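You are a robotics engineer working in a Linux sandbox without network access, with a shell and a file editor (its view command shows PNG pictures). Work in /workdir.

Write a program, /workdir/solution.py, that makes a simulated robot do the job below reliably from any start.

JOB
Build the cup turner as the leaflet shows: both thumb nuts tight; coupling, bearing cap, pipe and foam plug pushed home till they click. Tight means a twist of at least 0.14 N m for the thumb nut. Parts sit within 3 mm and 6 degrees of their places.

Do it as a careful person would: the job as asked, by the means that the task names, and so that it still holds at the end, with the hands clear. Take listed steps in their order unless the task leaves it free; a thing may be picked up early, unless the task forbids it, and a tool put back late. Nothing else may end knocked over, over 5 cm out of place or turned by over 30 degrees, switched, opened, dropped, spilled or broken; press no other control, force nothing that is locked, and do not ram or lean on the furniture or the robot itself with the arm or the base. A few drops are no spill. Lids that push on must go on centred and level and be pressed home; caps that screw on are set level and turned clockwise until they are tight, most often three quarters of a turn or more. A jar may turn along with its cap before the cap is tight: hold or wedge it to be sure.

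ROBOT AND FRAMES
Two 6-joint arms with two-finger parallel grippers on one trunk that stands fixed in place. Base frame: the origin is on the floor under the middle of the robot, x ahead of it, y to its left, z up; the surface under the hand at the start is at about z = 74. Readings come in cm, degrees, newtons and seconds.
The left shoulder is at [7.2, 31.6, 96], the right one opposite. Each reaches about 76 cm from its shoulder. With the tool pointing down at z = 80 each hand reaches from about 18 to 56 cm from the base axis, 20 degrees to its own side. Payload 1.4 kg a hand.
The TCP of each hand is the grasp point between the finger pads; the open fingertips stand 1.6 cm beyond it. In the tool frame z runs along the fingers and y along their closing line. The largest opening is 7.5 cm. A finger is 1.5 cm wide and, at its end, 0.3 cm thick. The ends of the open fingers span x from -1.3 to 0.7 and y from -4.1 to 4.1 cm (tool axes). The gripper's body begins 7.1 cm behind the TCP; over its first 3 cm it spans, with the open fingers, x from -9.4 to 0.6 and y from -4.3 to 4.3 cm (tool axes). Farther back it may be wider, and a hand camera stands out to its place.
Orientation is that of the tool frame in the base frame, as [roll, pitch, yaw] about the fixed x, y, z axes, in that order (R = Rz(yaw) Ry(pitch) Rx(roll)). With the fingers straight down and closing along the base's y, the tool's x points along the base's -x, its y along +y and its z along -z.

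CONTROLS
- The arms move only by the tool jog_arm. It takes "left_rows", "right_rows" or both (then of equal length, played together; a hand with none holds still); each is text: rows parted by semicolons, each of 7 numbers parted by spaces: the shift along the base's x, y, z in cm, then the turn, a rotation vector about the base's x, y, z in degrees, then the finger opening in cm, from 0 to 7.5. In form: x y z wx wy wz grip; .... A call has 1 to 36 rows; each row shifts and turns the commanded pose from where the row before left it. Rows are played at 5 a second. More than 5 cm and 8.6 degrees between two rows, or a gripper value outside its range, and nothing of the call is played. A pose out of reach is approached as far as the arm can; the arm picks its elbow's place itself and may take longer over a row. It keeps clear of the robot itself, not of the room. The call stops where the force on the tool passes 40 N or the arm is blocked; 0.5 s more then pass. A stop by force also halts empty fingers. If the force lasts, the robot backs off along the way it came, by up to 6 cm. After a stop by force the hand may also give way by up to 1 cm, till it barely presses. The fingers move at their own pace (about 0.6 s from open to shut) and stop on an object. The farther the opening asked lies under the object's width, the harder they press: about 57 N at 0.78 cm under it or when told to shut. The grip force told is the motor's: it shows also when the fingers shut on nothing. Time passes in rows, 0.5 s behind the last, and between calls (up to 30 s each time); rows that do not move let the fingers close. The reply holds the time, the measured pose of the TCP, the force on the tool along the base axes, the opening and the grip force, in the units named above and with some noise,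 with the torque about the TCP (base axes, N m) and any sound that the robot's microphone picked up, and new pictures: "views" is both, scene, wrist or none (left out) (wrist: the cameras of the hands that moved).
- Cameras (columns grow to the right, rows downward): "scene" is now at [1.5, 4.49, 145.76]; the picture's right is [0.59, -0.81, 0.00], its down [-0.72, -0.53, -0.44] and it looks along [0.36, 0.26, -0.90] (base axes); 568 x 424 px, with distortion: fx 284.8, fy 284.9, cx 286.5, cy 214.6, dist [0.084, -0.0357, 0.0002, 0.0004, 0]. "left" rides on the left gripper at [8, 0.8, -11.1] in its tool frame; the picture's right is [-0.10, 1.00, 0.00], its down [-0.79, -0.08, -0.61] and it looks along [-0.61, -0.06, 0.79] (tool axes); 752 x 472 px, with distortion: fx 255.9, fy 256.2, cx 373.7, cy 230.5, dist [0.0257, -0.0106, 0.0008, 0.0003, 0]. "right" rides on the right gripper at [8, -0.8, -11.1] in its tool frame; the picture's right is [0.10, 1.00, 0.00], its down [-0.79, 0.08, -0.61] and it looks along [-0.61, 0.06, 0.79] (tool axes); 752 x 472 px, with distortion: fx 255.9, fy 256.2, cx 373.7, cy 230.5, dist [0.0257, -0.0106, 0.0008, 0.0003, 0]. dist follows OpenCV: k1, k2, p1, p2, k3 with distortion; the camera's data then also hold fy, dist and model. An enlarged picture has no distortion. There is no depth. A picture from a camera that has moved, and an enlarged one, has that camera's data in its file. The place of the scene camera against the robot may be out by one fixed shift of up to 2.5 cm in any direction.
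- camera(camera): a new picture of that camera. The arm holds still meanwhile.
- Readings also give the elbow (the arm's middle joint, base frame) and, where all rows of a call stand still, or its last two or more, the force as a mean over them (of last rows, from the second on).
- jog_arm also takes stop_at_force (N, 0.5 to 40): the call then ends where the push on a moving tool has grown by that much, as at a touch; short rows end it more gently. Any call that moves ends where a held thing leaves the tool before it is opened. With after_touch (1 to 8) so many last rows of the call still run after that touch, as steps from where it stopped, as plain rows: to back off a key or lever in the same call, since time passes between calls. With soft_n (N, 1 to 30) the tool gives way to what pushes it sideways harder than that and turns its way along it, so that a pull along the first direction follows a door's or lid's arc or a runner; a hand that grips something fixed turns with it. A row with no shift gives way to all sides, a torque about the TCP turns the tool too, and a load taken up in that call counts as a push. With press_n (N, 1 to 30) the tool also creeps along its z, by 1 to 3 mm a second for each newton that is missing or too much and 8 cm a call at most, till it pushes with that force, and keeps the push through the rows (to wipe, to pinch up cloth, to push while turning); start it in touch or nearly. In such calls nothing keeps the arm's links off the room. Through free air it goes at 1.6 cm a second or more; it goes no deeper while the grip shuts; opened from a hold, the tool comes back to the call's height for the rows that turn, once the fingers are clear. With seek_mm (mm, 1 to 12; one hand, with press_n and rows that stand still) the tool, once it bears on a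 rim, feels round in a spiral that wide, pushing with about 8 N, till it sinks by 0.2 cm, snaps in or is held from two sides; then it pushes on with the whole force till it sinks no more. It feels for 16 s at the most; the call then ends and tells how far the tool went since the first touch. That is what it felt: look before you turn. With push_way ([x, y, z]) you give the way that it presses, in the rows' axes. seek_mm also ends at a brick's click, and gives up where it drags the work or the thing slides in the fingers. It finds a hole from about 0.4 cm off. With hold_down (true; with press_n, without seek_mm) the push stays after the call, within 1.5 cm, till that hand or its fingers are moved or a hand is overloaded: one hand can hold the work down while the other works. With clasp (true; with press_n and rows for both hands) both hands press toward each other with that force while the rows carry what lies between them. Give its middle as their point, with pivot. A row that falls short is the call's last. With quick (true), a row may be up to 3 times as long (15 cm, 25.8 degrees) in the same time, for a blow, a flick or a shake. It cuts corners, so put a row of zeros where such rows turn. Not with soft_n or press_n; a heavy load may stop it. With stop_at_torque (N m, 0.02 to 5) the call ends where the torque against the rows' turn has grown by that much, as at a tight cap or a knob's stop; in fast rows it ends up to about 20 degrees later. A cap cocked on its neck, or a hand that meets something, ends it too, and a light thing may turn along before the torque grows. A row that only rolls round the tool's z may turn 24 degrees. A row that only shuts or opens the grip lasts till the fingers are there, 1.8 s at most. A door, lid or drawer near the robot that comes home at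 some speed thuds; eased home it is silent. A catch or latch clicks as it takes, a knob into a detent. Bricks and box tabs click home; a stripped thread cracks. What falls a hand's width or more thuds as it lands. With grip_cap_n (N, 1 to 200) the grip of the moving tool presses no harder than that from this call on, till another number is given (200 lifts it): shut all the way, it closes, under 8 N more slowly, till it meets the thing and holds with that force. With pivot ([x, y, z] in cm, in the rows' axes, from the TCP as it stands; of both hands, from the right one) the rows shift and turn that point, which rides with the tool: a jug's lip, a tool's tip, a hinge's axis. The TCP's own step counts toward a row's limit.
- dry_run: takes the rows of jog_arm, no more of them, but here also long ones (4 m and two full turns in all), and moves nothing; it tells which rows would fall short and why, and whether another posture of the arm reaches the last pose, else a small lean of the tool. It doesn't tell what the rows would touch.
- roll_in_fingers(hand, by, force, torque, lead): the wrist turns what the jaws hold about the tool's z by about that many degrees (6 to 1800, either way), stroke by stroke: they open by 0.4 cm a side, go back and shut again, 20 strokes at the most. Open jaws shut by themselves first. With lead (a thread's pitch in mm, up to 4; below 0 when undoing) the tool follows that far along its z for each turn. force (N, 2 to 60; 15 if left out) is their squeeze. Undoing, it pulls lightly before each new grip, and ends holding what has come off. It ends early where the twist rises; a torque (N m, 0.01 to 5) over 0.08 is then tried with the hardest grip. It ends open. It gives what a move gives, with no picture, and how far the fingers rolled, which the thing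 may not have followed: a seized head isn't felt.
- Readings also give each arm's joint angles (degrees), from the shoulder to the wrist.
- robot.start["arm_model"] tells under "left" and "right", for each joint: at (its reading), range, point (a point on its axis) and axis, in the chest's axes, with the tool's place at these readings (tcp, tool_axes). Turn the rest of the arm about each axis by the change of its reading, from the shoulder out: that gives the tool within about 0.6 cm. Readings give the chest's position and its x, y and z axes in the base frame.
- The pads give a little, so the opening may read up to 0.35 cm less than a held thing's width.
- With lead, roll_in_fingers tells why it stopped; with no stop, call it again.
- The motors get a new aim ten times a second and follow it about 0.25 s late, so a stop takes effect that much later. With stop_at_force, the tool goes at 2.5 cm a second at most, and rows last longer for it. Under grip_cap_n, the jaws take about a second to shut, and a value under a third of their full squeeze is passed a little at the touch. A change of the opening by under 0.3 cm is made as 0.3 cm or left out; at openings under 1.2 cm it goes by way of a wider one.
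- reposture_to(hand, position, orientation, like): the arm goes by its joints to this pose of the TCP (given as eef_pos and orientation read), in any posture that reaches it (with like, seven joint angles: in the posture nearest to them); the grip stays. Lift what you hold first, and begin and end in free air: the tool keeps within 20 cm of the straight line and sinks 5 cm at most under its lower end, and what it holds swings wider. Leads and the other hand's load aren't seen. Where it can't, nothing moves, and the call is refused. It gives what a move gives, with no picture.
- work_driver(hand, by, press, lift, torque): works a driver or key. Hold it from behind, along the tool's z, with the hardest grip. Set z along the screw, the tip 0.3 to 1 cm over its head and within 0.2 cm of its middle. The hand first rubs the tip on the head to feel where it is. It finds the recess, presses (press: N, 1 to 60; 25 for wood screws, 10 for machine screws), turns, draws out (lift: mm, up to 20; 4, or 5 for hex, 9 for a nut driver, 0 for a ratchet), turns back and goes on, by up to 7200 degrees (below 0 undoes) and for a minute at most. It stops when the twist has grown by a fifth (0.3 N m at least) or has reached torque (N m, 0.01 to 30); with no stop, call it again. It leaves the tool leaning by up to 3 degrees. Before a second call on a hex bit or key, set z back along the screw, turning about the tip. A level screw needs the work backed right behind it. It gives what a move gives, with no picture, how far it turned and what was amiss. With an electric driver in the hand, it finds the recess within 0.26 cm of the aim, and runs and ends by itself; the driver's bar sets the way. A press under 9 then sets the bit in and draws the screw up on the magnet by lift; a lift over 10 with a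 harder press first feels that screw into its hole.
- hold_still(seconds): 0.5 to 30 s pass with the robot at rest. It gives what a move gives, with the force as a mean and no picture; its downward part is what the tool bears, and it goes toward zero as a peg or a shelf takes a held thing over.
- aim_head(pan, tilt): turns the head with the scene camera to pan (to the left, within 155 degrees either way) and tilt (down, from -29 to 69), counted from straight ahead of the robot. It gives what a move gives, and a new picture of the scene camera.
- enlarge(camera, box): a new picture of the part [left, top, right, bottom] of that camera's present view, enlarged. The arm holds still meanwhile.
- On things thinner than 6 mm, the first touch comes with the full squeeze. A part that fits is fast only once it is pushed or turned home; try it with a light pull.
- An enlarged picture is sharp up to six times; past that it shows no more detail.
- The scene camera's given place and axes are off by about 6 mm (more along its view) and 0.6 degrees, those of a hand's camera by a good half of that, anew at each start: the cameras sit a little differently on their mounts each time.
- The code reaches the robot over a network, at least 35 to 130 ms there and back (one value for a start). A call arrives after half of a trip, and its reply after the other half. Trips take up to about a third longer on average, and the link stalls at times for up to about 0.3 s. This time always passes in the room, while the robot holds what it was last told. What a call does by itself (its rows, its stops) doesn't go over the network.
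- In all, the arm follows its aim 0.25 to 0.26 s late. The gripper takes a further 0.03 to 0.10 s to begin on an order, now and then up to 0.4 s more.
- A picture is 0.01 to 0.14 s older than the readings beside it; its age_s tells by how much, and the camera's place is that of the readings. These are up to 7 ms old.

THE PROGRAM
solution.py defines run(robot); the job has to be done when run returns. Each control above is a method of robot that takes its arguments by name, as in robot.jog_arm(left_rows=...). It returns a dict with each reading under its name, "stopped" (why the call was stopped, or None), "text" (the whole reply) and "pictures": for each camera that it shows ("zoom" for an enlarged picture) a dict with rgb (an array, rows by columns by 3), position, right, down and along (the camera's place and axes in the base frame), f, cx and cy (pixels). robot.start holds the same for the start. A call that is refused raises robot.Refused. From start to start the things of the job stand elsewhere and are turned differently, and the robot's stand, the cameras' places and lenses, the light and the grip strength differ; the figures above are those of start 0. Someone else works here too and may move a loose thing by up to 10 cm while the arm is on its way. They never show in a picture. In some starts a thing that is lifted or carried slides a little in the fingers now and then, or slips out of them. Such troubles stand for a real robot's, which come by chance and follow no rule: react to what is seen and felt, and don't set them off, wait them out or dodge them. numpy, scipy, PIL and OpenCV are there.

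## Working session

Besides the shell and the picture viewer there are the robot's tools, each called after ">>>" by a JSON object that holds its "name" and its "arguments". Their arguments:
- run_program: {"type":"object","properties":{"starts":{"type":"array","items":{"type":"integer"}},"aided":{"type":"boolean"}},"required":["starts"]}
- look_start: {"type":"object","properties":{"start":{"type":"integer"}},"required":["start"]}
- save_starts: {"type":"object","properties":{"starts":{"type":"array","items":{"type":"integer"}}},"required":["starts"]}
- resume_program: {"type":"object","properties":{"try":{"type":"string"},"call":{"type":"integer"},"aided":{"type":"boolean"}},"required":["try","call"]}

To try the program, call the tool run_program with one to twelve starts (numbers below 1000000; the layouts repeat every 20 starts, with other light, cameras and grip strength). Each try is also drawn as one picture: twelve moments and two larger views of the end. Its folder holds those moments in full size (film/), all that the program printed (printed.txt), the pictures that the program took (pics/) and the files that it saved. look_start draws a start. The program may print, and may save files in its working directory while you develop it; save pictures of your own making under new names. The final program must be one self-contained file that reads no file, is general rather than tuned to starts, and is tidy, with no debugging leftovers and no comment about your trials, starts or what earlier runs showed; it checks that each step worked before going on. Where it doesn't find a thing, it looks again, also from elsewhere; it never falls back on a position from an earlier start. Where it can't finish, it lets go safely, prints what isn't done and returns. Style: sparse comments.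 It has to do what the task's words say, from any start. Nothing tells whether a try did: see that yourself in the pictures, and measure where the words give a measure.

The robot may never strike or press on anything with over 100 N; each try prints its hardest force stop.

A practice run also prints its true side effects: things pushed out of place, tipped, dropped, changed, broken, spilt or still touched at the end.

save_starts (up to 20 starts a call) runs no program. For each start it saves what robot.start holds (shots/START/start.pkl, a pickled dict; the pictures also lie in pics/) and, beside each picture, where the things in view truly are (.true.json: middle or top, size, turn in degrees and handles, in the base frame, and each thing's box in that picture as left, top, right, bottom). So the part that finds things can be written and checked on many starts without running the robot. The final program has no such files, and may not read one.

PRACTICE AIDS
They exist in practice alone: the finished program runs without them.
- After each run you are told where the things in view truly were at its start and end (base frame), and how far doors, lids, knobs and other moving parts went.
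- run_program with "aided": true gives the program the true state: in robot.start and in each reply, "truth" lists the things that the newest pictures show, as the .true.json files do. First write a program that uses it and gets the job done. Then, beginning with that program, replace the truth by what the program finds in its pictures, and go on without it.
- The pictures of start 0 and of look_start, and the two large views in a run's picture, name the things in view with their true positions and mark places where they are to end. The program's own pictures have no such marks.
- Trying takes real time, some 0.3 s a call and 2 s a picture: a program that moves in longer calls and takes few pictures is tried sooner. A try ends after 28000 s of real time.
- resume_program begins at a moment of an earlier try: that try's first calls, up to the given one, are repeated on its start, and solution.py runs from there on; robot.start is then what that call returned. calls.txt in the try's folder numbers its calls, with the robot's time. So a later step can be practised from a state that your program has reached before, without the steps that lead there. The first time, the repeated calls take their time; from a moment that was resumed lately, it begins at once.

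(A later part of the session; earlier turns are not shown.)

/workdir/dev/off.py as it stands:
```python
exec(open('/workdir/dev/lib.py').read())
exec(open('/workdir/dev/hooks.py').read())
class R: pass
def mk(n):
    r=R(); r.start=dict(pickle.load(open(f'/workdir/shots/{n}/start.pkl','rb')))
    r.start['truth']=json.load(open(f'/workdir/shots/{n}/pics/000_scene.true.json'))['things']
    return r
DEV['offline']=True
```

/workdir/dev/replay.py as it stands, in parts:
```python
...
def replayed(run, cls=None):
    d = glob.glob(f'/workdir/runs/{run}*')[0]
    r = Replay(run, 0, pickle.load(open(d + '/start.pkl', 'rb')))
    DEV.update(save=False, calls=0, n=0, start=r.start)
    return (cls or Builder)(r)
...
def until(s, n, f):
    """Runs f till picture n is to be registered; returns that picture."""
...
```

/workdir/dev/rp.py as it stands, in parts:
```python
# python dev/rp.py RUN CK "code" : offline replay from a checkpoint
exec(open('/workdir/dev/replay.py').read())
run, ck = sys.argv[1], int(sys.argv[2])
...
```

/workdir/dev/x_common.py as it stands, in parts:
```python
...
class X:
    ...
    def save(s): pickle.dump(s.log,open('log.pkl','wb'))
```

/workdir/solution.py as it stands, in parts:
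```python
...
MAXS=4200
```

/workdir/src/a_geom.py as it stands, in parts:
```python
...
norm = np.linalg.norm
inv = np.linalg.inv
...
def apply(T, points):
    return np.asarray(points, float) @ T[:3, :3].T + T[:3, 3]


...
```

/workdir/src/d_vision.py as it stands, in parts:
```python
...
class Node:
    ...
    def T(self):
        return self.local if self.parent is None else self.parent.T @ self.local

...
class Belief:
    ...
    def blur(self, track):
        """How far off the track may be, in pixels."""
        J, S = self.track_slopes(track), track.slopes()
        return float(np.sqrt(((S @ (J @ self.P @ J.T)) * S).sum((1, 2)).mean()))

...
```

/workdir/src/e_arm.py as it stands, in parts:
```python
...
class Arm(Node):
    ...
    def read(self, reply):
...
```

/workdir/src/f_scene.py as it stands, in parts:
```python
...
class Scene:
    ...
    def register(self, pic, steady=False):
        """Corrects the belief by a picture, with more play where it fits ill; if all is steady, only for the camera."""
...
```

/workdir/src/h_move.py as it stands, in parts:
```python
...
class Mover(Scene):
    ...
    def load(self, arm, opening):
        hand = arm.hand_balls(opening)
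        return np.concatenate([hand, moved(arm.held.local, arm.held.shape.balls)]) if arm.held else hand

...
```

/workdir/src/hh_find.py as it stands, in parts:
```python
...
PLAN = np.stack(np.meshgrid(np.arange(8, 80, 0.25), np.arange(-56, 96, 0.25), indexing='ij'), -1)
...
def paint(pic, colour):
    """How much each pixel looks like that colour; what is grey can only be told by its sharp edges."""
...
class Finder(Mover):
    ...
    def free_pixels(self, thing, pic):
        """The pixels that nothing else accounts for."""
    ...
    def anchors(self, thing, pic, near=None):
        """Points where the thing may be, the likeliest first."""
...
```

View /tmp/m134b.png

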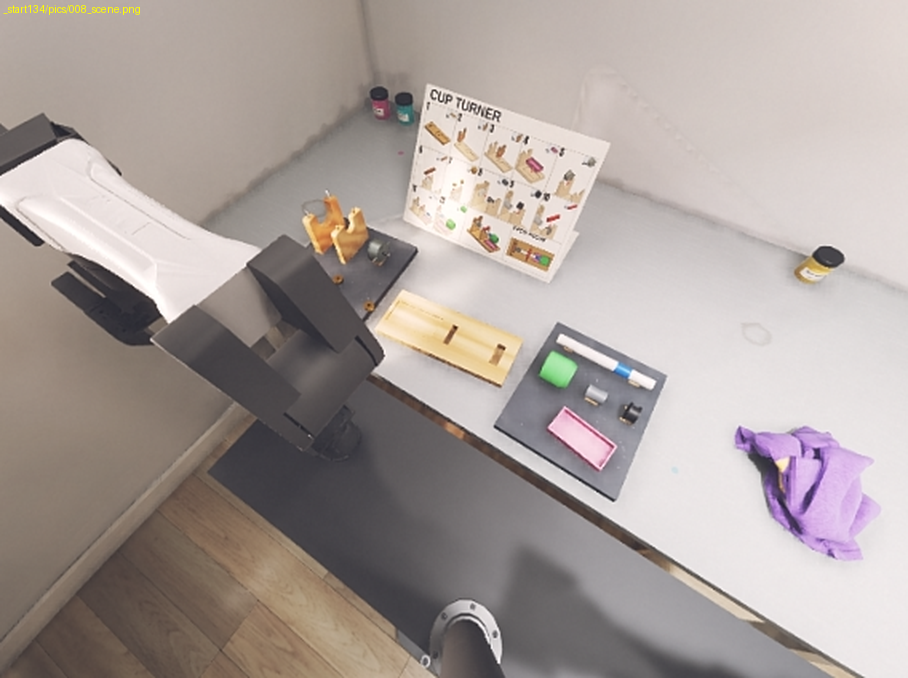

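```bash
cd /workdir && export OMP_NUM_THREADS=1 OPENBLAS_NUM_THREADS=1; cat dev/replay.py | head -50; ls shots | wc -l; for f in runs/0[67][0-9]_start*/log.txt; do echo -n "$(basename $(dirname $f)) "; grep -c "\]     leaflet" $f | tr '\n' ' '; grep "\]     leaflet" $f | tail -1 | cut -c1-90; done | awk '$2>1' | tail -40
```

```text
# offline replay of a run's calls: R = Replay(run, first_call)
exec(open('/workdir/dev/off.py').read())
class Replay:
    def __init__(self, run, skip=0, start=None):
        d = glob.glob(f'/workdir/runs/{run}*')[0]
        self.log = pickle.load(open(d + '/log.pkl', 'rb'))
        fs = [f for f in sorted(glob.glob(d + '/pics/*.json'), key=lambda f: int(f.split('/')[-1].split('_')[0])) if 'true' not in f]
        idx = [i for i, (n, k, r) in enumerate(self.log) if n in ('camera', 'enlarge', 'aim_head')]
        self.files = dict(zip(idx, fs[-len(idx):])); self.i = skip
        self.start = start or [r for n, k, r in self.log[:skip] if 't' in r][-1]
    def __getattr__(self, name):
        def f(**k):
            n, kk, r = self.log[self.i]
            if n != name: raise SystemExit(f'diverged at {self.i}: {n} vs {name}')
            r = dict(r)
            if self.i in self.files:
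                fn = self.files[self.i]; d = json.load(open(fn)); d['rgb'] = np.array(Image.open(fn[:-5] + '.png').convert('RGB'))
                r['pictures'] = {fn.split('_')[-1][:-5]: d}
            self.i += 1
            return r
        return f
Replay.Refused = KeyError
def replayed(run, cls=None):
    d = glob.glob(f'/workdir/runs/{run}*')[0]
    r = Replay(run, 0, pickle.load(open(d + '/start.pkl', 'rb')))
    DEV.update(save=False, calls=0, n=0, start=r.start)
    return (cls or Builder)(r)
def checkpoint(*a): pass
class Halt(Exception): pass
def until(s, n, f):
    """Runs f till picture n is to be registered; returns that picture."""
    reg = Scene.register
    def hook(self, pic, *a, **k):
        if DEV['n'] + 1 == n: raise Halt(pic)
        return reg(self, pic, *a, **k)
    Scene.register = hook
    try: f()
    except Halt as h: return h.args[0]
    finally: Scene.register = reg
def draw(s, pic):
    others = s.items()
    tr = [t for t in (Track(pic, i, others) for i in others if isinstance(i.node, (Thing, Arm)) and i.mesh is not getattr(i.node, 'body', 0)) if t.count]
    for t in tr: t.scan(3)
    return overlay(pic, tr)
20
061_start85 2 [23 26s]     leaflet [48. 18.] ((39.55 0.85) (10.27 0.68) (7.55 0.66))
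061_start97 2 [9 16s]     leaflet [58. 16.] ((82.94 1.10))
070_start134 21 [86 175s]     leaflet [ 40. -20.] ((-8.76 0.53) (-12.59 0.52) (-23.34 0.44))
```

```bash
cd /workdir && export OMP_NUM_THREADS=1 OPENBLAS_NUM_THREADS=1; cat > /tmp/lf.py <<'E'
exec(open('/workdir/dev/replay.py').read())
def paints(pic):
    light = pic.light - pic.node.cast
    value = light.mean(2)
    bright = cv2.dilate(value, np.ones((9, 9), np.uint8))
    old = np.minimum(2 * cv2.blur(np.minimum((bright - value) / 0.25, 1) * (bright > np.percentile(value, 65)), (9, 9)), 1)
    paper = cv2.morphologyEx(value, cv2.MORPH_CLOSE, np.ones((11, 11), np.uint8))
    ink = np.minimum((paper - value) / 0.25, 1) * np.clip(1.5 + (paper - np.percentile(value, 75)) / 0.3, 0, 1)
    return old, np.minimum(2 * cv2.blur(ink, (9, 9)), 1)
ims=[]
for run in ['070_start134','069_start114','070_start130','070_start125','069_start118']:
    s=replayed(run)
    MAXT=99; MAXS=9999
    pic=until(s,2,s.survey)
    a,b=paints(pic)
    ims.append(np.hstack([pic.rgb]+[np.dstack([(255*m).astype(np.uint8)]*3) for m in (a,b)]))
Image.fromarray(np.vstack(ims[:3])).save('/tmp/lf.png')
E
python /tmp/lf.py 2>&1 | tail -3 | cut -c1-200
```

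```text
[3 17s]    route left 2.60 0 (3.00 1.99)
[4 7s]    route right 2.60 3 (3.00 1.99)
[6 15s] outlook 0 scene (leaflet B1 B2 PU MU motor pipe foam coup bush)
```

View /tmp/lf.png

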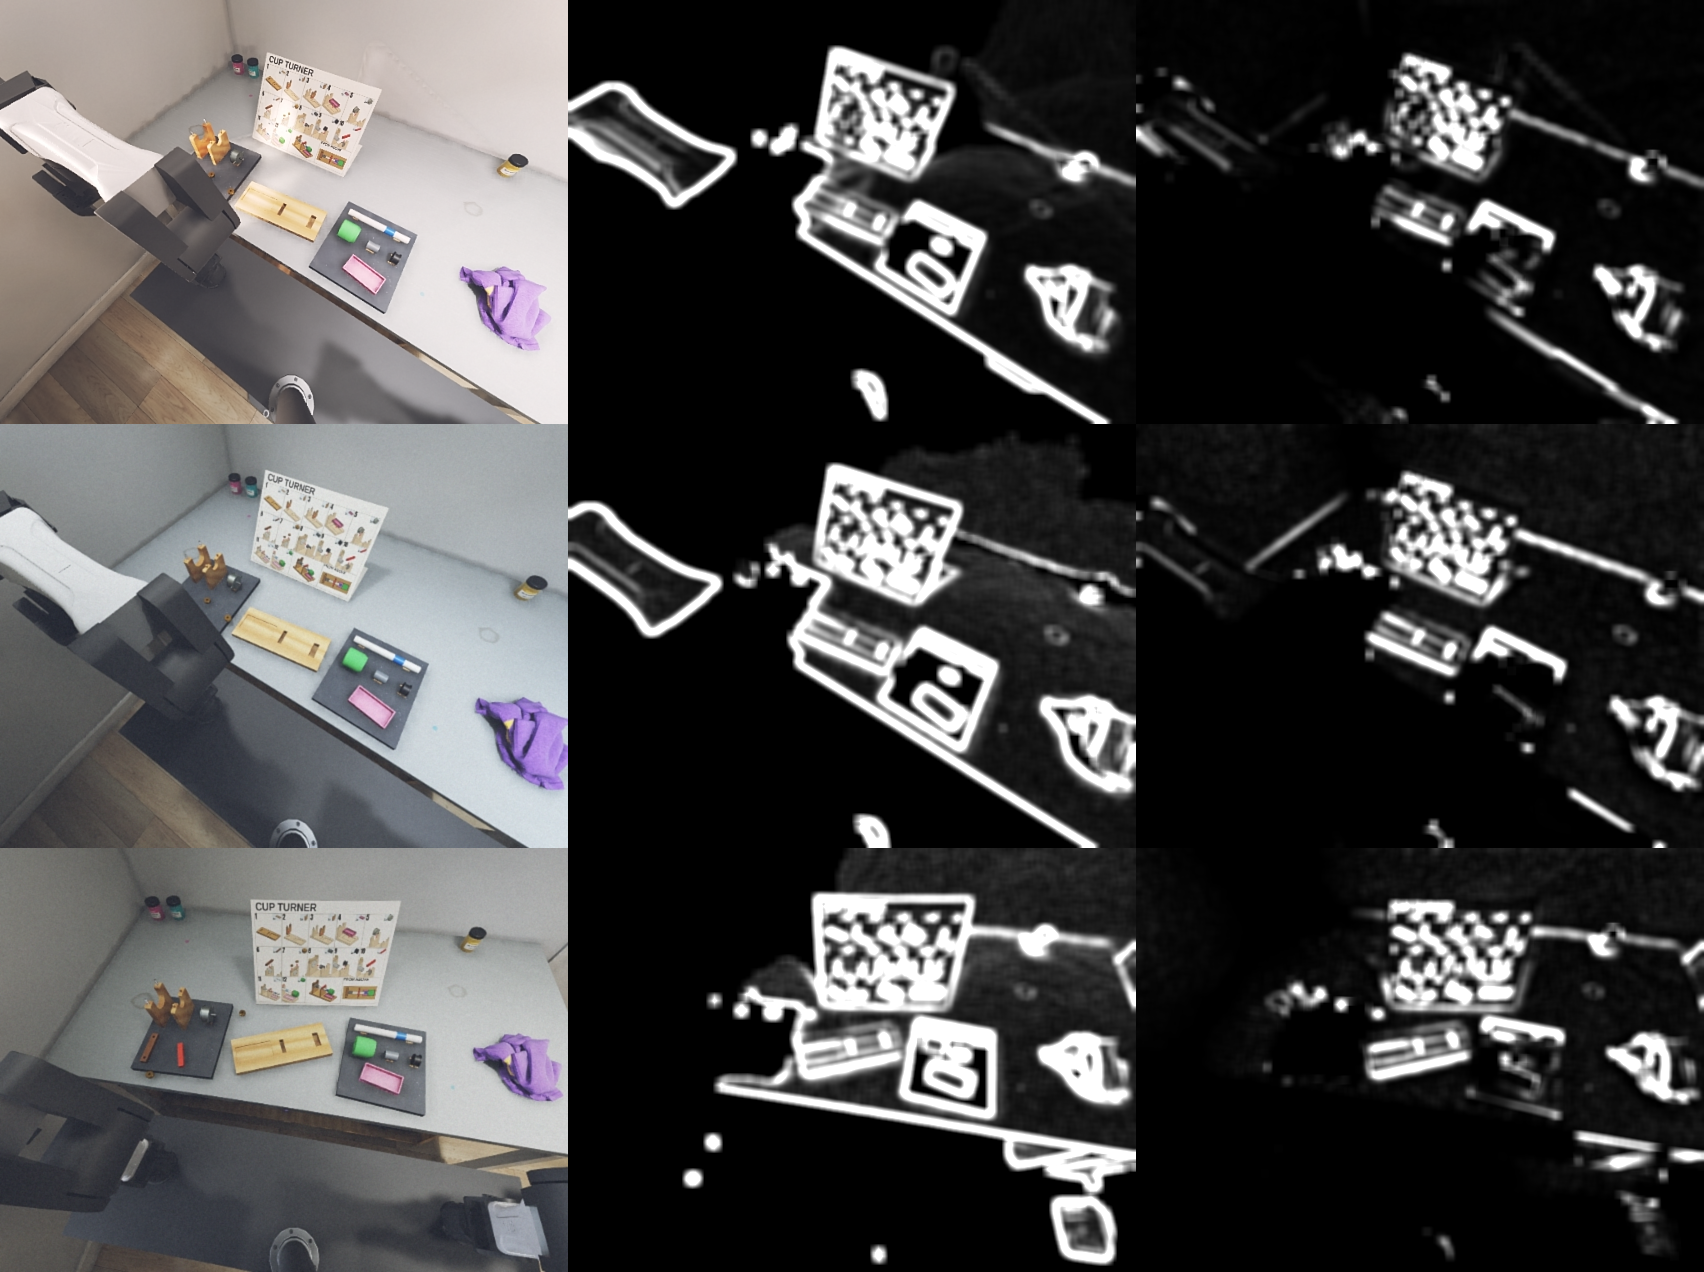

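```bash
cd /workdir && export OMP_NUM_THREADS=1 OPENBLAS_NUM_THREADS=1; cat > /tmp/lf.py <<'E'
exec(open('/workdir/dev/replay.py').read())
def blobs(self, thing, pic):
        size, level = thing.shape.blob, self.table.T[2, 3] + thing.shape.level
        step = max(1, int(size / 2))
        plan = PLAN[::step, ::step]
        local = apply(inv(pic.node.T), np.dstack([plan, np.full(plan.shape[:2], level)]))
        pixels = pic.pixels(local).astype(np.float32)
        pixels[norm(local[..., :2], axis=2) > 1.8 * local[..., 2]] = -9
        free, colour, base = self.free_pixels(thing, pic), paint(pic, thing.shape.colour), self.things['base']
        free, colour = (cv2.remap(m, pixels, None, cv2.INTER_LINEAR) for m in (free, colour * free))
        sigma = 4 * size / step
        narrow, wide = (cv2.GaussianBlur(colour, (0, 0), s) / np.maximum(cv2.GaussianBlur(free, (0, 0), s), 0.6)
                        for s in (0.5 * sigma, 1.5 * sigma))
        print(size, level, step, sigma, (narrow-wide).max(), plan.reshape(-1,2)[(narrow-wide).argmax()])
        return [free, colour, narrow, 0.5+2*(narrow-wide)]
ims=[]
for run in ['070_start134','069_start114','070_start130']:
    s=replayed(run)
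    MAXT=99; MAXS=9999
    pic=until(s,2,s.survey)
    s.register(pic)
    ims.append(np.hstack([np.clip(255*m,0,255).astype(np.uint8)[::-1,::-1] for m in blobs(s,s.things['leaflet'],pic)]))
    print(s.anchors(s.things['leaflet'],pic))
im=np.vstack(ims)
Image.fromarray(cv2.resize(im,None,fx=4,fy=4,interpolation=cv2.INTER_NEAREST)).save('/tmp/lf.png')
E
python /tmp/lf.py 2>&1 | grep -v "^\[[0-9]" | cut -c1-200
```

```text
16.52287051332183 89.43566728064768 8 8.261435256660915 0.29657808 [78. 34.]
[array([20.  , -2.  , 89.44]), array([ 38.  , -32.  ,  89.44])]
16.52287051332183 89.46405138688534 8 8.261435256660915 0.2818265 [62. 32.]
[array([62.  , 32.  , 89.46]), array([ 38.  , -36.  ,  89.46]), array([20.  , -2.  , 89.46])]
16.52287051332183 89.46160888225826 8 8.261435256660915 0.2625245 [62. -2.]
[array([62.  , -2.  , 89.46])]
```

View /tmp/lf.png

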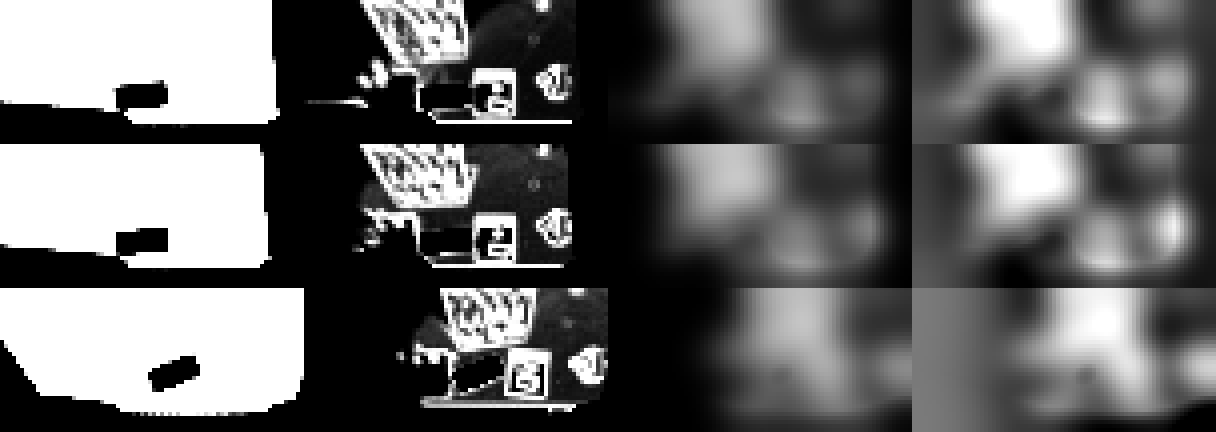

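```bash
cd /workdir && export OMP_NUM_THREADS=1 OPENBLAS_NUM_THREADS=1; python - <<'E'
import pickle,numpy as np
np.set_printoptions(precision=1,suppress=True,linewidth=200)
L=pickle.load(open('runs/070_start131/log.pkl','rb'))
for i in range(382,397):
    n,k,r=L[i]
    if n=='jog_arm':
        rows=k.get('right_rows')
        print(i+1,np.array(r['right_eef_pos']),np.array(r['right_orientation']),np.array(r['right_joint angles']),np.array(r['right_ft_force']), r['stopped'])
        if rows:
            a=np.array([[float(x) for x in row.split()] for row in rows.split(';')]); print('     ',len(a),a.sum(0)[:6])
E
cat src/e_arm.py; sed -n 1,55p src/h_move.py
```

```text
383 [39.9 18.1 84. ] [-164.5   27.7  -84.4] [ 55.9  58.3   0.   53.1  37.5  85.4 -34.5] [ 2.5  2.1 -0.3] None
      10 [-0.  -0.  -0.   0.   0.   0.1]
384 [39.9 18.2 84.4] [-164.7   27.6  -84.5] [ 56.   58.5   0.   51.6  38.9  85.4 -34.4] [-3.1 -4.9 -0.6] None
      10 [-0.   0.   0.1  0.   0.  -0. ]
385 [39.9 19.5 84.5] [-164.7   28.1  -85. ] [ 56.7  62.1   0.   44.5  41.9  85.8 -33.2] [ 0.1 -2.1  1.7] None
      14 [-0.2  3.1  1.   4.  -0.9  1.2]
386 [39.9 19.5 84.5] [-164.7   28.1  -85. ] [ 56.7  62.1   0.   44.5  41.9  85.8 -33.2] [ 1.7 -2.3 -0.1] None
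388 [39.9 19.5 84.5] [-164.7   28.1  -85. ] [ 56.7  62.1   0.   44.5  41.9  85.8 -33.2] [ 0.6 -1.7  0.8] None
389 [40.4 20.1 86.1] [-163.6   25.2  -84.8] [ 57.4  73.2   0.   18.5  58.6  88.5 -33.7] [2.3 2.1 1.5] None
      6 [ 0.2 -1.7 -0.5 -7.9  1.1 -1.5]
390 [40.8 20.5 87.8] [-162.    26.9  -84.2] [ 57.3  72.5   0.   17.   58.6  88.5 -33.7] [-1.9 -2.  -0.5] None
      6 [ 0.5  0.4  1.4  1.4 -1.4 -0.4]
391 [40.6 20.5 87.8] [-162.2   26.7  -84.4] [ 57.5  72.7   0.   16.4  59.2  88.7 -33.4] [-0.8 -2.9  0.4] None
      6 [ 0.3  1.2  2.   3.5 -1.4  0.3]
392 [40.6 20.5 87.5] [-162.3   26.5  -84.6] [ 57.5  72.8   0.   16.9  58.8  88.8 -33.4] [-0.4 -1.5 -0.3] None
      5 [-0.1 -0.5 -0.2 -1.2  0.3 -0.3]
393 [40.8 20.3 88.3] [-161.1   27.2  -84.4] [ 57.4  67.9   0.   25.2  54.2  89.2 -33.4] [-2.  -2.9 -0.2] None
      5 [ 0.  -0.3 -0.5 -0.9  0.1 -0.3]
394 [40.8 20.4 88.4] [-161.1   27.3  -84.3] [ 57.4  67.9   0.   25.1  54.2  89.2 -33.4] [-1.3 -2.  -1.1] None
396 [40.8 20.2 89.2] [-160.5   28.   -84. ] [ 57.3  65.1   0.   29.2  52.1  89.1 -33.5] [-3.1 -4.2 -0.7] None
      4 [ 0.2 -0.1  0.9  0.9 -1.  -0.2]
397 [40.8 20.2 89.3] [-160.5   28.   -84. ] [ 57.3  64.7   0.   29.9  51.8  89.  -33.5] [-0.3  1.   0.2] None
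      1 [0. 0. 0. 0. 0. 0.]


# ---------------------------------------------------------------- the arms

LOW, HIGH = np.array([-148, -88, 2, -88, 2, -118]), np.array([173, 118, 165, 88, 178, 118])
TOOL, BACK_OFF = pose((4.4, 0, 16.64)), pose((0, 0, -4.5))
STIFFNESS = np.array([1.4, 1.4, 1.4, 0.18, 0.18, 0.18])  # N m for each degree that a joint is short of its aim
FRICTION = np.array([0.25, 0.8, 0.4, 0.55, 0.45, 0.35])
SLACK = np.array([0.05, 0.07, 0.09, 0.12, 0.14, 0.2])
WIDEST, TIP = 7.5, 1.52
TRUNK = Solids([block((-20, 16.8), (-43.7, 43.7), (78.4, 86.6)), rod(7, 60, 150)]
               + [rod(6.6, 80, 107, pose((6, y, 0))) for y in (-30, 30)])
# Cross-sections of a finger: z, x of the back edge, and y of the inner and outer face
FINGER = [(1.28, -0.45, -0.03, 0.24), (0.98, -0.75, -0.02, 0.37), (0.08, -1.77, 0.03, 0.53), (-1.12, -2.81, 0.1, 0.72),
          (-2.32, -3.86, 0.16, 1.19), (-3.92, -5.5, 0.24, 1.85), (-5, -9.2, 0.3, 2.28), (-5.52, -9.2, 0.33, 2.49),
          (-6.3, -9.2, 0.37, 2.47)]


def finger(sign):
    rings = []
    for z, back, inner, outer in FINGER[::-1]:
        front = 0.52 if z > 1 else 0.63 - 0.01 * z
        rings.append(np.array([(back, inner, z), (front, inner, z), (front, outer, z), (back, outer, z)]))
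    faces = [rings[0][::-1], rings[-1]]
    faces += [np.array([p[i - 1], p[i], q[i], q[i - 1]]) for p, q in zip(rings, rings[1:]) for i in range(4)]
    return Mesh([(face * (1, sign, 1))[::sign] for face in faces])


class Arm(Node):
    """The true pose of a TCP. Its unknowns are the joints' offsets, their sag, and their slack of the moment."""

    def __init__(self, robot, side, belief):
        super().__init__()
        self.robot, self.side, self.belief = robot, side, belief
        self.sign = s = -1 if side == 'left' else 1
        self.shoulder = np.array([6, -30 * s, 96])
        self.joints = [(self.shoulder, 2, s, 0), ((2, 0, 0), 1, 1, 0), ((0, 0, 26.4), 1, 1, 0),
                       ((-6, 0, 24.5), 1, 1, 0), ((0, 0, 7.4), 0, s, 90), ((0, 0, 0), 2, s, 0)]
        self.errors = np.r_[np.zeros(6), 0.5, 0.5, 0.3, np.zeros(6)]
        self.q = self.held = self.exit = None
        self.order = self.width = self.hold = WIDEST
        belief.reset(self, np.r_[1.6, 1.6, 1.6, 2.5, 2.5, 3.2, 0.6, 0.6, 0.6, SLACK])
        self.read(robot.start)
        self.aim = self.q
        mount = camera_pose({'position': (8, -0.8 * s, -11.1), 'right': (0.098 * s, 0.995, 0),
                             'down': (-0.786, 0.0775 * s, -0.613), 'along': (-0.61, 0.06 * s, 0.79)})
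        self.camera = Node(self, mount)
        belief.reset(self.camera, spread(0.32, 0.3))
        self.fingers = {k: finger(k) for k in (1, -1)}
        self.finger_balls = {k: balls(mesh.surface(1.3), 0.0) for k, mesh in self.fingers.items()}
        for rows in self.finger_balls.values():
            rows[:, 3] = np.clip(-0.06 * rows[:, 2], 0, None)
            rows[rows[:, 2] > 1.2, 2] = TIP
        self.body_blocks = [block((-9.5, 0.9), (-4.7, 4.7), (-9.3, -6.3)), rod(3.2, -21, -9, pose((-4.4, 0, 0))),
                            block((-2, 8), (-1.2, 1.2), (-15.5, -11.5))]
        self.body_blocks += carried([block((-1.6, 1.6), (-1.6, 1.6), (-3, 0))], mount)
        self.body = Mesh(box((-9.5, 0.9), (-4.9, 4.9), (-9.3, -6.35)), box((-7.4, -1.4), (-3, 3), (-21, -9)))
        self.body_balls = np.concatenate([
            balls(Mesh(box((-9.2, 0.6), (-4.4, 4.4), (-9, -6.6))).surface(2.6), 0.8),
            balls([(-4.4, 0, z) for z in (-11, -14, -17)], 4.2), balls(apply(mount, [(0, 0, -1.3)]), 2.9),
            balls([(x, 0, -13.5) for x in (1, 3.5, 6)], 1.8)])
        # Links as (joint, from, to, radius)
        self.links = [(1, (0, 0, 8), (0, 0, 26.4), 5.5), (2, (-4, 0, 0), (-6, 0, 24.5), 4.8),
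                      (3, (0, 0, 0), (0, 0, 7.4), 4.5), (3, (0, 0, 7.4), (-6.5, 0, 7.4), 4.2)]

    def frames(self, q):
        T, out = SAME, []
        for k, (offset, axis, sign, zero) in enumerate(self.joints):
            T = T @ shifted(about(axis, sign * (q[..., k] - zero)), offset)
            out.append(T)
        return out

    def forward(self, q):
        return self.frames(q)[-1] @ TOOL

    def inverse(self, T):
        """Joint angles for tool poses; not a number where the pose is too far."""
        wrist = T @ inv(TOOL)
        x, y, z = np.moveaxis(wrist[..., :3, 3] - self.shoulder, -1, 0)
        swing = np.arctan2(y, x) / RAD
        M = about(2, -swing) @ wrist
        pitch = np.arctan2(M[..., 0, 2], M[..., 2, 2]) % (2 * np.pi)
        u, v, forearm = np.hypot(x, y) - 2 - 7.4 * np.sin(pitch), z - 7.4 * np.cos(pitch), np.hypot(6, 24.5)
        cosine = (u * u + v * v - 26.4 ** 2 - forearm ** 2) / (2 * 26.4 * forearm)
        bend = np.arccos(np.where(np.abs(cosine) < 1, cosine, np.nan))
        upper = (np.arctan2(u, v) - np.arctan2(forearm * np.sin(bend), 26.4 + forearm * np.cos(bend))) / RAD
        elbow = (bend + np.arctan2(6, 24.5)) / RAD
        return np.stack([self.sign * swing, upper, elbow, pitch / RAD - upper - elbow,
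                         90 - self.sign * np.arcsin(np.clip(M[..., 1, 2], -1, 1)) / RAD,
                         self.sign * np.arctan2(M[..., 1, 0], M[..., 1, 1]) / RAD], -1)

    def error_slopes(self, q):
        """How the unknowns add to the joint readings; sag goes with each joint's lever."""
        levers = np.sin(np.cumsum(q[..., 1:4], -1) * RAD) * (1.0, 0.9, 0.7)
        S = np.tile(np.c_[np.eye(6), np.zeros((6, 3)), np.eye(6)], q.shape[:-1] + (1, 1))
        S[..., [1, 2, 3], [6, 7, 8]] = np.cumsum(levers[..., ::-1], -1)[..., ::-1] - (1.5, 0.9, 0.1)
        return S

    def true(self, q):
        return q + self.error_slopes(q) @ self.errors

    def readings_for(self, T):
        true = self.inverse(T)
        return true - self.error_slopes(true - self.errors[:6]) @ self.errors

    def ease(self, T):
        """How far the joints stay from their limits, and the elbow from being straight."""
        q = self.readings_for(T)
        return np.nan_to_num(np.minimum(np.minimum(q - LOW, HIGH - q).min(-1), q[..., 2] - 26), nan=-99)

    def play(self, lost=False):
        return np.r_[np.full(6, 1.2 * lost), np.zeros(3), 2 * SLACK]

    def estimate(self):
        return self.errors

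    def correct(self, estimate, step):
        self.errors = estimate + step
        self.local = self.forward(self.true(self.q))

    def twists(self):
        columns = []
        for T, (_, axis, sign, _) in zip(self.frames(self.true(self.q)), self.joints):
            columns.append(np.r_[np.cross(T[:3, 3], T[:3, axis]) * RAD, T[:3, axis]] * sign)
        return np.array(columns).T @ self.error_slopes(self.q)

    def read(self, reply):
        R = Rotation.from_euler('xyz', reply[self.side + '_orientation'], degrees=True).as_matrix()
        q = self.inverse(pose(reply[self.side + '_eef_pos'], R))
        if np.isnan(q).any():
            q = np.delete(reply[self.side + '_joint angles'], 2)
        keep = 1 if self.q is None else np.exp(-norm(q - self.q) / 25)
        self.belief.fade(self.slot[9:], keep, SLACK)
        self.q, self.opening = q, reply[self.side + '_gripper_width']
        self.force, self.moment = np.array(reply[self.side + '_ft_force']), np.array(reply[self.side + '_moment'])
        self.correct(self.errors * np.r_[np.ones(9), np.full(6, keep)], 0)

    def finger_items(self):
        return [Item(mesh, self, pose((0, k * self.opening / 2, 0))) for k, mesh in self.fingers.items()]

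    def hand_balls(self, opening):
        fingers = [rows + (0, k * opening / 2, 0, 0) for k, rows in self.finger_balls.items()]
        return np.concatenate(fingers + [self.body_balls])

    def link_balls(self, q):
        frames = self.frames(q)
        return np.concatenate([balls(apply(frames[k], np.linspace(a, b, int(norm(np.subtract(a, b)) / 5) + 2)), r)
                               for k, a, b, r in self.links])

    def hand_blocks(self, opening):
        hand, levels, half = list(self.body_blocks), (TIP, 1, 0.55, 0.1, -0.5, -1.1, -2.3, -3.9, -6.3), opening / 2
        zs, backs, _, outers = np.array(FINGER[::-1]).T
        for k, (upper, lower) in itertools.product((1, -1), zip(levels, levels[1:])):
            across = k * half, k * (half + np.interp(lower, zs, outers))
            hand.append(block((np.interp(lower, zs, backs), 0.65), across, (lower, upper)))
        return hand

    @functools.cache
    def outline(self, opening):
        return Solids(self.hand_blocks(opening))

    def link_blocks(self, q):
        frames = self.frames(q)
        return [rod(r - 0.7, -3, norm(np.subtract(b, a)) + 3, frames[k] @ pose(a, between(Z, np.subtract(b, a))))
                for k, a, b, r in self.links]

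    def blocks(self):
        return carried(self.hand_blocks(self.opening), self.T) + self.link_blocks(self.true(self.q))

    def line(self, T, pace=1.0, start=None):
        """Joint readings along a straight move to the pose T, in steps of about pace."""
        start = self.T if start is None else start
        step = gap(start, T)
        n = int(max(norm(step[:3]), norm(step[3:]) / 2.5) / pace) + 1
        return self.readings_for(np.array([nudged(start, step * (k + 1) / n) for k in range(n)]))

    def aims(self, path):
        """Commands for a path of joint readings, each joint led by its friction."""
        last, way, out = self.q, np.zeros(6), []
        for q in path:
            moves = np.abs(q - last) > 0.15
            way = np.where(moves, np.sign(q - last), way)
            last = np.where(moves, q, last)
            out.append(q + way * FRICTION)
        return out

    def give(self, q, point, force):
        """How far the aims have to lie beyond the joints for a push with that force at that point."""
        torques = [sign * (T[..., :3, axis] * np.cross(point - T[..., :3, 3], force)).sum(-1) / 100
                   for T, (_, axis, sign, _) in zip(self.frames(q), self.joints)]
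        return np.stack(torques, -1) / STIFFNESS

    def strides(self, start, aim, length):
        step = gap(self.forward(start), self.forward(aim)) / length
        return int(max(norm(step[:3]) / 4.6, norm(step[3:]) / 8)) + 1

    def rows(self, start, aim, count):
        poses = self.forward(np.linspace(start, aim, count + 1))
        return [' '.join(f'{v:.4f}' for v in (*gap(a, b), min(self.order, WIDEST))) for a, b in zip(poses, poses[1:])]


# ---------------------------------------------------------------- moving

def tremor(moving, still):
    """A fading tremor that frees the joints of their friction."""
    sizes = np.r_[np.full(moving - 1, 1.8), np.linspace(2, 0.8, still), 0]
    return np.outer(sizes * (-1) ** np.arange(len(sizes)), FRICTION * (1, 1, -1, 1, -1, 1))


class Mover(Scene):
    def other(self, arm):
        return self.right if arm is self.left else self.left

    def jog(self, plans, midway=None, **options):
        """Plays the joint aims of one or both arms, with a new opening from midway on; tells why it stopped, if so."""
        rows = {arm: [] for arm in plans}
        for k, aims in enumerate(zip(*plans.values())):
            count = max(arm.strides(arm.aim, aim, 3 if 'quick' in options else 1) for arm, aim in zip(plans, aims))
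            for arm, aim in zip(plans, aims):
                if midway is not None and k == len(plans[arm]) // 2:
                    arm.order = midway
                    rows[arm] += arm.rows(arm.aim, arm.aim, 1)
                rows[arm] += arm.rows(arm.aim, aim, count)
                arm.aim = aim
        for k in range(0, max(map(len, rows.values())), 36):
            texts = {arm.side + '_rows': ';'.join(rows[arm][k:k + 36]) for arm in plans}
            stopped = self.call('jog_arm', views='none', **texts, **options)['stopped']
            if stopped:
                for arm in plans:
                    arm.aim = arm.q
                return stopped

    def follow(self, arm, path, midway=None):
        """Moves through free air."""
        if np.isnan(path).any():
            raise Trouble('a pose is out of reach')
        if self.jog({arm: arm.aims(path)}, midway):
            raise Trouble(f'the {arm.side} arm was stopped')
        arm.aim = arm.q + np.clip(arm.aim - arm.q, -1.3 * FRICTION, 1.3 * FRICTION)
        if norm(gap(arm.forward(arm.q), arm.forward(path[-1]))[:3]) > 4:
            raise Trouble(f'the {arm.side} arm fell short')

    def slide(self, arm, T, pace=1.0):
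        self.follow(arm, arm.line(T, pace))

    def shake(self, arm, path, rows=9, **options):
        if np.isnan(path).any():
            raise Trouble('a pose is out of reach')
        if self.jog({arm: np.concatenate([path, [path[-1]] * rows]) + tremor(len(path), rows)}, **options):
            raise Trouble(f'the {arm.side} arm was stopped')

    def settle(self, arm, T, within=0.1, tip=None):
        """Brings the tool, or its point tip, within that distance of its place in free air."""
        for gain in (0.75, 0.5, 0.4, 0.3):
```

```bash
cd /workdir && sed -n '/^class Station/,/^def meeting/p' src/i_plan.py; grep -h "ways coupling target (0 1\|ways coupling target (1 0" runs/0{69,70}_start*/log.txt | sed 's/.*target//' | cut -c1-60 | sort | tr '\n' ';'; echo; grep -H "\] stays" runs/0{69,70}_start*/log.txt | sed 's/runs.//; s/.log.txt//' | cut -c1-80
```

```text
class Station:
    """Where an arm may grip a thing that stands at one of the places, and that comes or leaves by the shift way."""

    def __init__(self, arm, grips, places, way, room, margins, push=None, spare=0.05):
        self.arm, self.grips, self.places, self.room = arm, grips, places, room
        self.way, self.margins, self.spare = way, margins, spare
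        self.poses = self.places @ np.array([grip.T for grip in self.grips]).reshape(-1, 1, 4, 4)
        self.rough = np.full(self.poses.shape[:2], np.inf)
        down = self.poses[..., 2, 2] < 0.3
        poses = self.poses[down]
        ease = np.min([arm.ease(P) for P in (poses, shifted(poses, way), poses @ BACK_OFF)], 0)
        cost = (angle(poses[:, :3, 2], -Z) / 35) ** 2 + 14 / np.maximum(ease, 1)
        if push is not None:
            cost += np.abs(arm.give(arm.readings_for(poses), poses[:, :3, 3], push)).max(1) / 4
        self.rough[down] = np.where(ease > 3.5, cost, np.inf)

    def check(self, g, t):
        """The added cost of a tight place, and the opening that fits there."""
        arm, P = self.arm, self.poses[g, t]
        poses = np.array([P, P @ pose((0, 0, -1.5)), P @ BACK_OFF, shifted(P, self.way / 2), shifted(P, self.way)])
        if self.room.clearance(moved(P, arm.hand_balls(self.grips[g].width)), 1.5) < self.spare:
            return np.inf, None
        for k, margin in enumerate(self.margins):
            opening = min(self.grips[g].width + 2 * margin, WIDEST)
            hand, least = arm.hand_balls(opening), np.inf
            for T in poses:
                least = min(least, self.room.clearance(moved(T, hand), 1.5))
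                if least < 0.1:
                    break
            else:
                least = min(least, self.room.clearance(arm.link_balls(arm.inverse(P)), 2.5) - 1,
                            *(TRUNK.clearance(moved(T, hand)) for T in arm.forward(arm.readings_for(poses[::2]))))
            if least >= 0.1:
                return 0.45 / (least + 0.1) + 0.8 * k, opening
        return np.inf, None

    def serve(self, g):
        """The best place for one grip, and the grip with its cost and opening there."""
        place, grip = None, self.grips[g]._replace(cost=np.inf)
        for t in np.argsort(self.rough[g])[:12]:
            cost = self.grips[g].cost + self.rough[g, t]
            if cost + 0.3 >= grip.cost:
                break
            extra, opening = self.check(g, t)
            if cost + extra < grip.cost:
                place, grip = t, grip._replace(cost=cost + extra, opening=opening)
        return place, grip

    def offers(self):
        return [(place, grip) for place, grip in map(self.serve, range(len(self.grips))) if place is not None]

    def cheapest(self):
        """The number of the cheapest grip with its place and its data there, if any grip serves."""
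        found = None, None, Grip(None, None, np.inf)
        bounds = [grip.cost + rough.min(initial=np.inf) + 0.3 for grip, rough in zip(self.grips, self.rough)]
        for g in np.argsort(bounds):
            if bounds[g] >= found[2].cost:
                break
            found = min(found, (g, *self.serve(g)), key=lambda entry: entry[2].cost)
        return found


Meeting = namedtuple('Meeting', 'cost given taken T')
SPINS = np.array([pose(R=R) for R in Rotation.random(3000, random_state=0).as_matrix()])
VENUES = np.array(list(itertools.product((32, 39, 46), (-10, 0, 10, 20), (13, 18, 24))))


def hand_gap(giver, given, taker, taken):
    """The least distance between two hands while one takes a thing over from the other."""
    held, hand, least = giver.outline(given.width + 0.8), taker.hand_balls(taken.opening), np.inf
    for back, away in ((0, 0), (1.5, 0), (4.5, 0), (0, 1.5), (0, 4.5)):
        least = min(least, held.clearance(moved(pose(away * Z) @ inv(given.T) @ taken.T @ pose(-back * Z), hand), 1))
        if least < 0.15:
            break
    return least


def venue(hands, level):
    """The cost and pose of a thing at which two hands, each given as arm, grip and room, can hold it together."""
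    cost = sum((angle(SPINS[:, :3, :3] @ grip.T[:3, 2], (0.3, 0.65 * arm.sign, -0.7)) / 45) ** 2
               for arm, grip, _ in hands)
    spins = np.argsort(cost)[:200]
    poses = shifted(np.repeat(SPINS[spins, None], len(VENUES), 1), VENUES + level * Z).reshape(-1, 4, 4)
    cost = (cost[spins, None] + VENUES[:, 2] / 6 + np.abs(VENUES[:, 0] - 40) / 10).ravel()
    for arm, grip, _ in hands:
        ease = np.minimum(arm.ease(poses @ grip.T), arm.ease(poses @ grip.T @ BACK_OFF))
        cost += np.where(ease > 6, 14 / np.maximum(ease, 1), np.inf)
    for k in np.argsort(cost)[:min(np.isfinite(cost).sum(), 60)]:
        gaps = []
        for (arm, grip, room), (other, opposite, _) in (hands, hands[::-1]):
            T, links = poses[k] @ grip.T @ pose(-2 * Z), Solids(other.link_blocks(other.inverse(poses[k] @ opposite.T)))
            rows = np.concatenate([moved(T, arm.hand_balls(grip.width + 1)), arm.link_balls(arm.inverse(T))])
            gaps += [room.clearance(rows), links.clearance(rows), TRUNK.clearance(moved(T, arm.body_balls))]
        if min(gaps) > 2.5:
            return cost[k], poses[k]
    return np.inf, None


def meeting(twins, giver, picks, taker, takes, rooms, level, spare):
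 (0 1) ((6.04 right False)); (0 1) ((6.11 right False)); (0 1) ((6.66 right False)); (0 1) ((6.67 right False)); (0 1) ((6.94 right False)); (0 1) ((8.33 right False)); (0 1) (); (0 1) (); (0 1) (); (0 1) (); (0 18) (); (1 0) ((4.90 left False)); (1 0) ((5.12 left False)); (1 0) ((5.20 left False)); (1 0) ((5.23 left False)); (1 0) ((5.24 left False)); (1 0) ((5.25 left False)); (1 0) ((5.35 left False)); (1 0) ((5.38 left False)); (1 0) ((5.54 left False)); (1 0) ((5.62 left False)); (1 0) ((5.63 left False)); (1 0) ((5.73 left False)); (1 0) ((5.74 left False)); (1 0) ((5.92 left False)); (1 0) ((6.08 left False)); (1 0) ((6.77 left False)); (1 0) (); (1 0) ();
069_start112:[404 981s] stays 0.59 -0.42 [ 0.02 -0.58  0.1 ]
069_start113:[429 996s] stays 0.51 -0.52 [-0.01 -0.5   0.14]
069_start114:[428 974s] stays 0.50 -0.40 [-0.   -0.49  0.13]
069_start115:[637 1540s] stays 0.66 -0.43 [-0.04 -0.66  0.01]
069_start116:[432 1023s] stays 0.69 -0.33 [-0.08 -0.68  0.12]
069_start117:[464 1055s] stays 0.48 -0.48 [ 0.03 -0.47  0.14]
069_start118:[433 987s] stays 0.45 -0.40 [-0.05 -0.44  0.04]
069_start119:[388 906s] stays 0.54 -0.40 [-0.01 -0.54  0.01]
069_start120:[365 864s] stays 0.47 -0.41 [-0.02 -0.48 -0.04]
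069_start121:[455 1014s] stays 0.60 -0.49 [-0.01 -0.6   0.05]
069_start122:[553 1342s] stays 0.69 -0.48 [ 0.   -0.67  0.23]
069_start123:[574 1335s] stays 0.52 -0.37 [-0.05 -0.51  0.09]
070_start124:[400 905s] stays 0.54 -0.52 [-0.02 -0.53  0.11]
070_start125:[379 877s] stays 0.56 -0.47 [-0.02 -0.56  0.09]
070_start126:[483 1152s] stays 0.54 -0.45 [-0.05 -0.53  0.1 ]
070_start127:[362 795s] stays 0.72 -0.59 [-0.09 -0.72 -0.06]
070_start128:[483 1096s] stays 0.68 -0.49 [-0.07 -0.68  0.08]
070_start129:[477 1168s] stays 0.49 -0.55 [-0.   -0.48  0.14]
070_start131:[395 921s] stays -0.55 -0.10 [0.56 0.6  4.12]
070_start132:[397 912s] stays 0.54 -0.41 [ 0.04 -0.53  0.12]
070_start133:[454 1047s] stays 0.44 -0.45 [ 0.   -0.43  0.12]
070_start139:[412 908s] stays 0.59 -0.40 [-0.01 -0.59  0.07]
```

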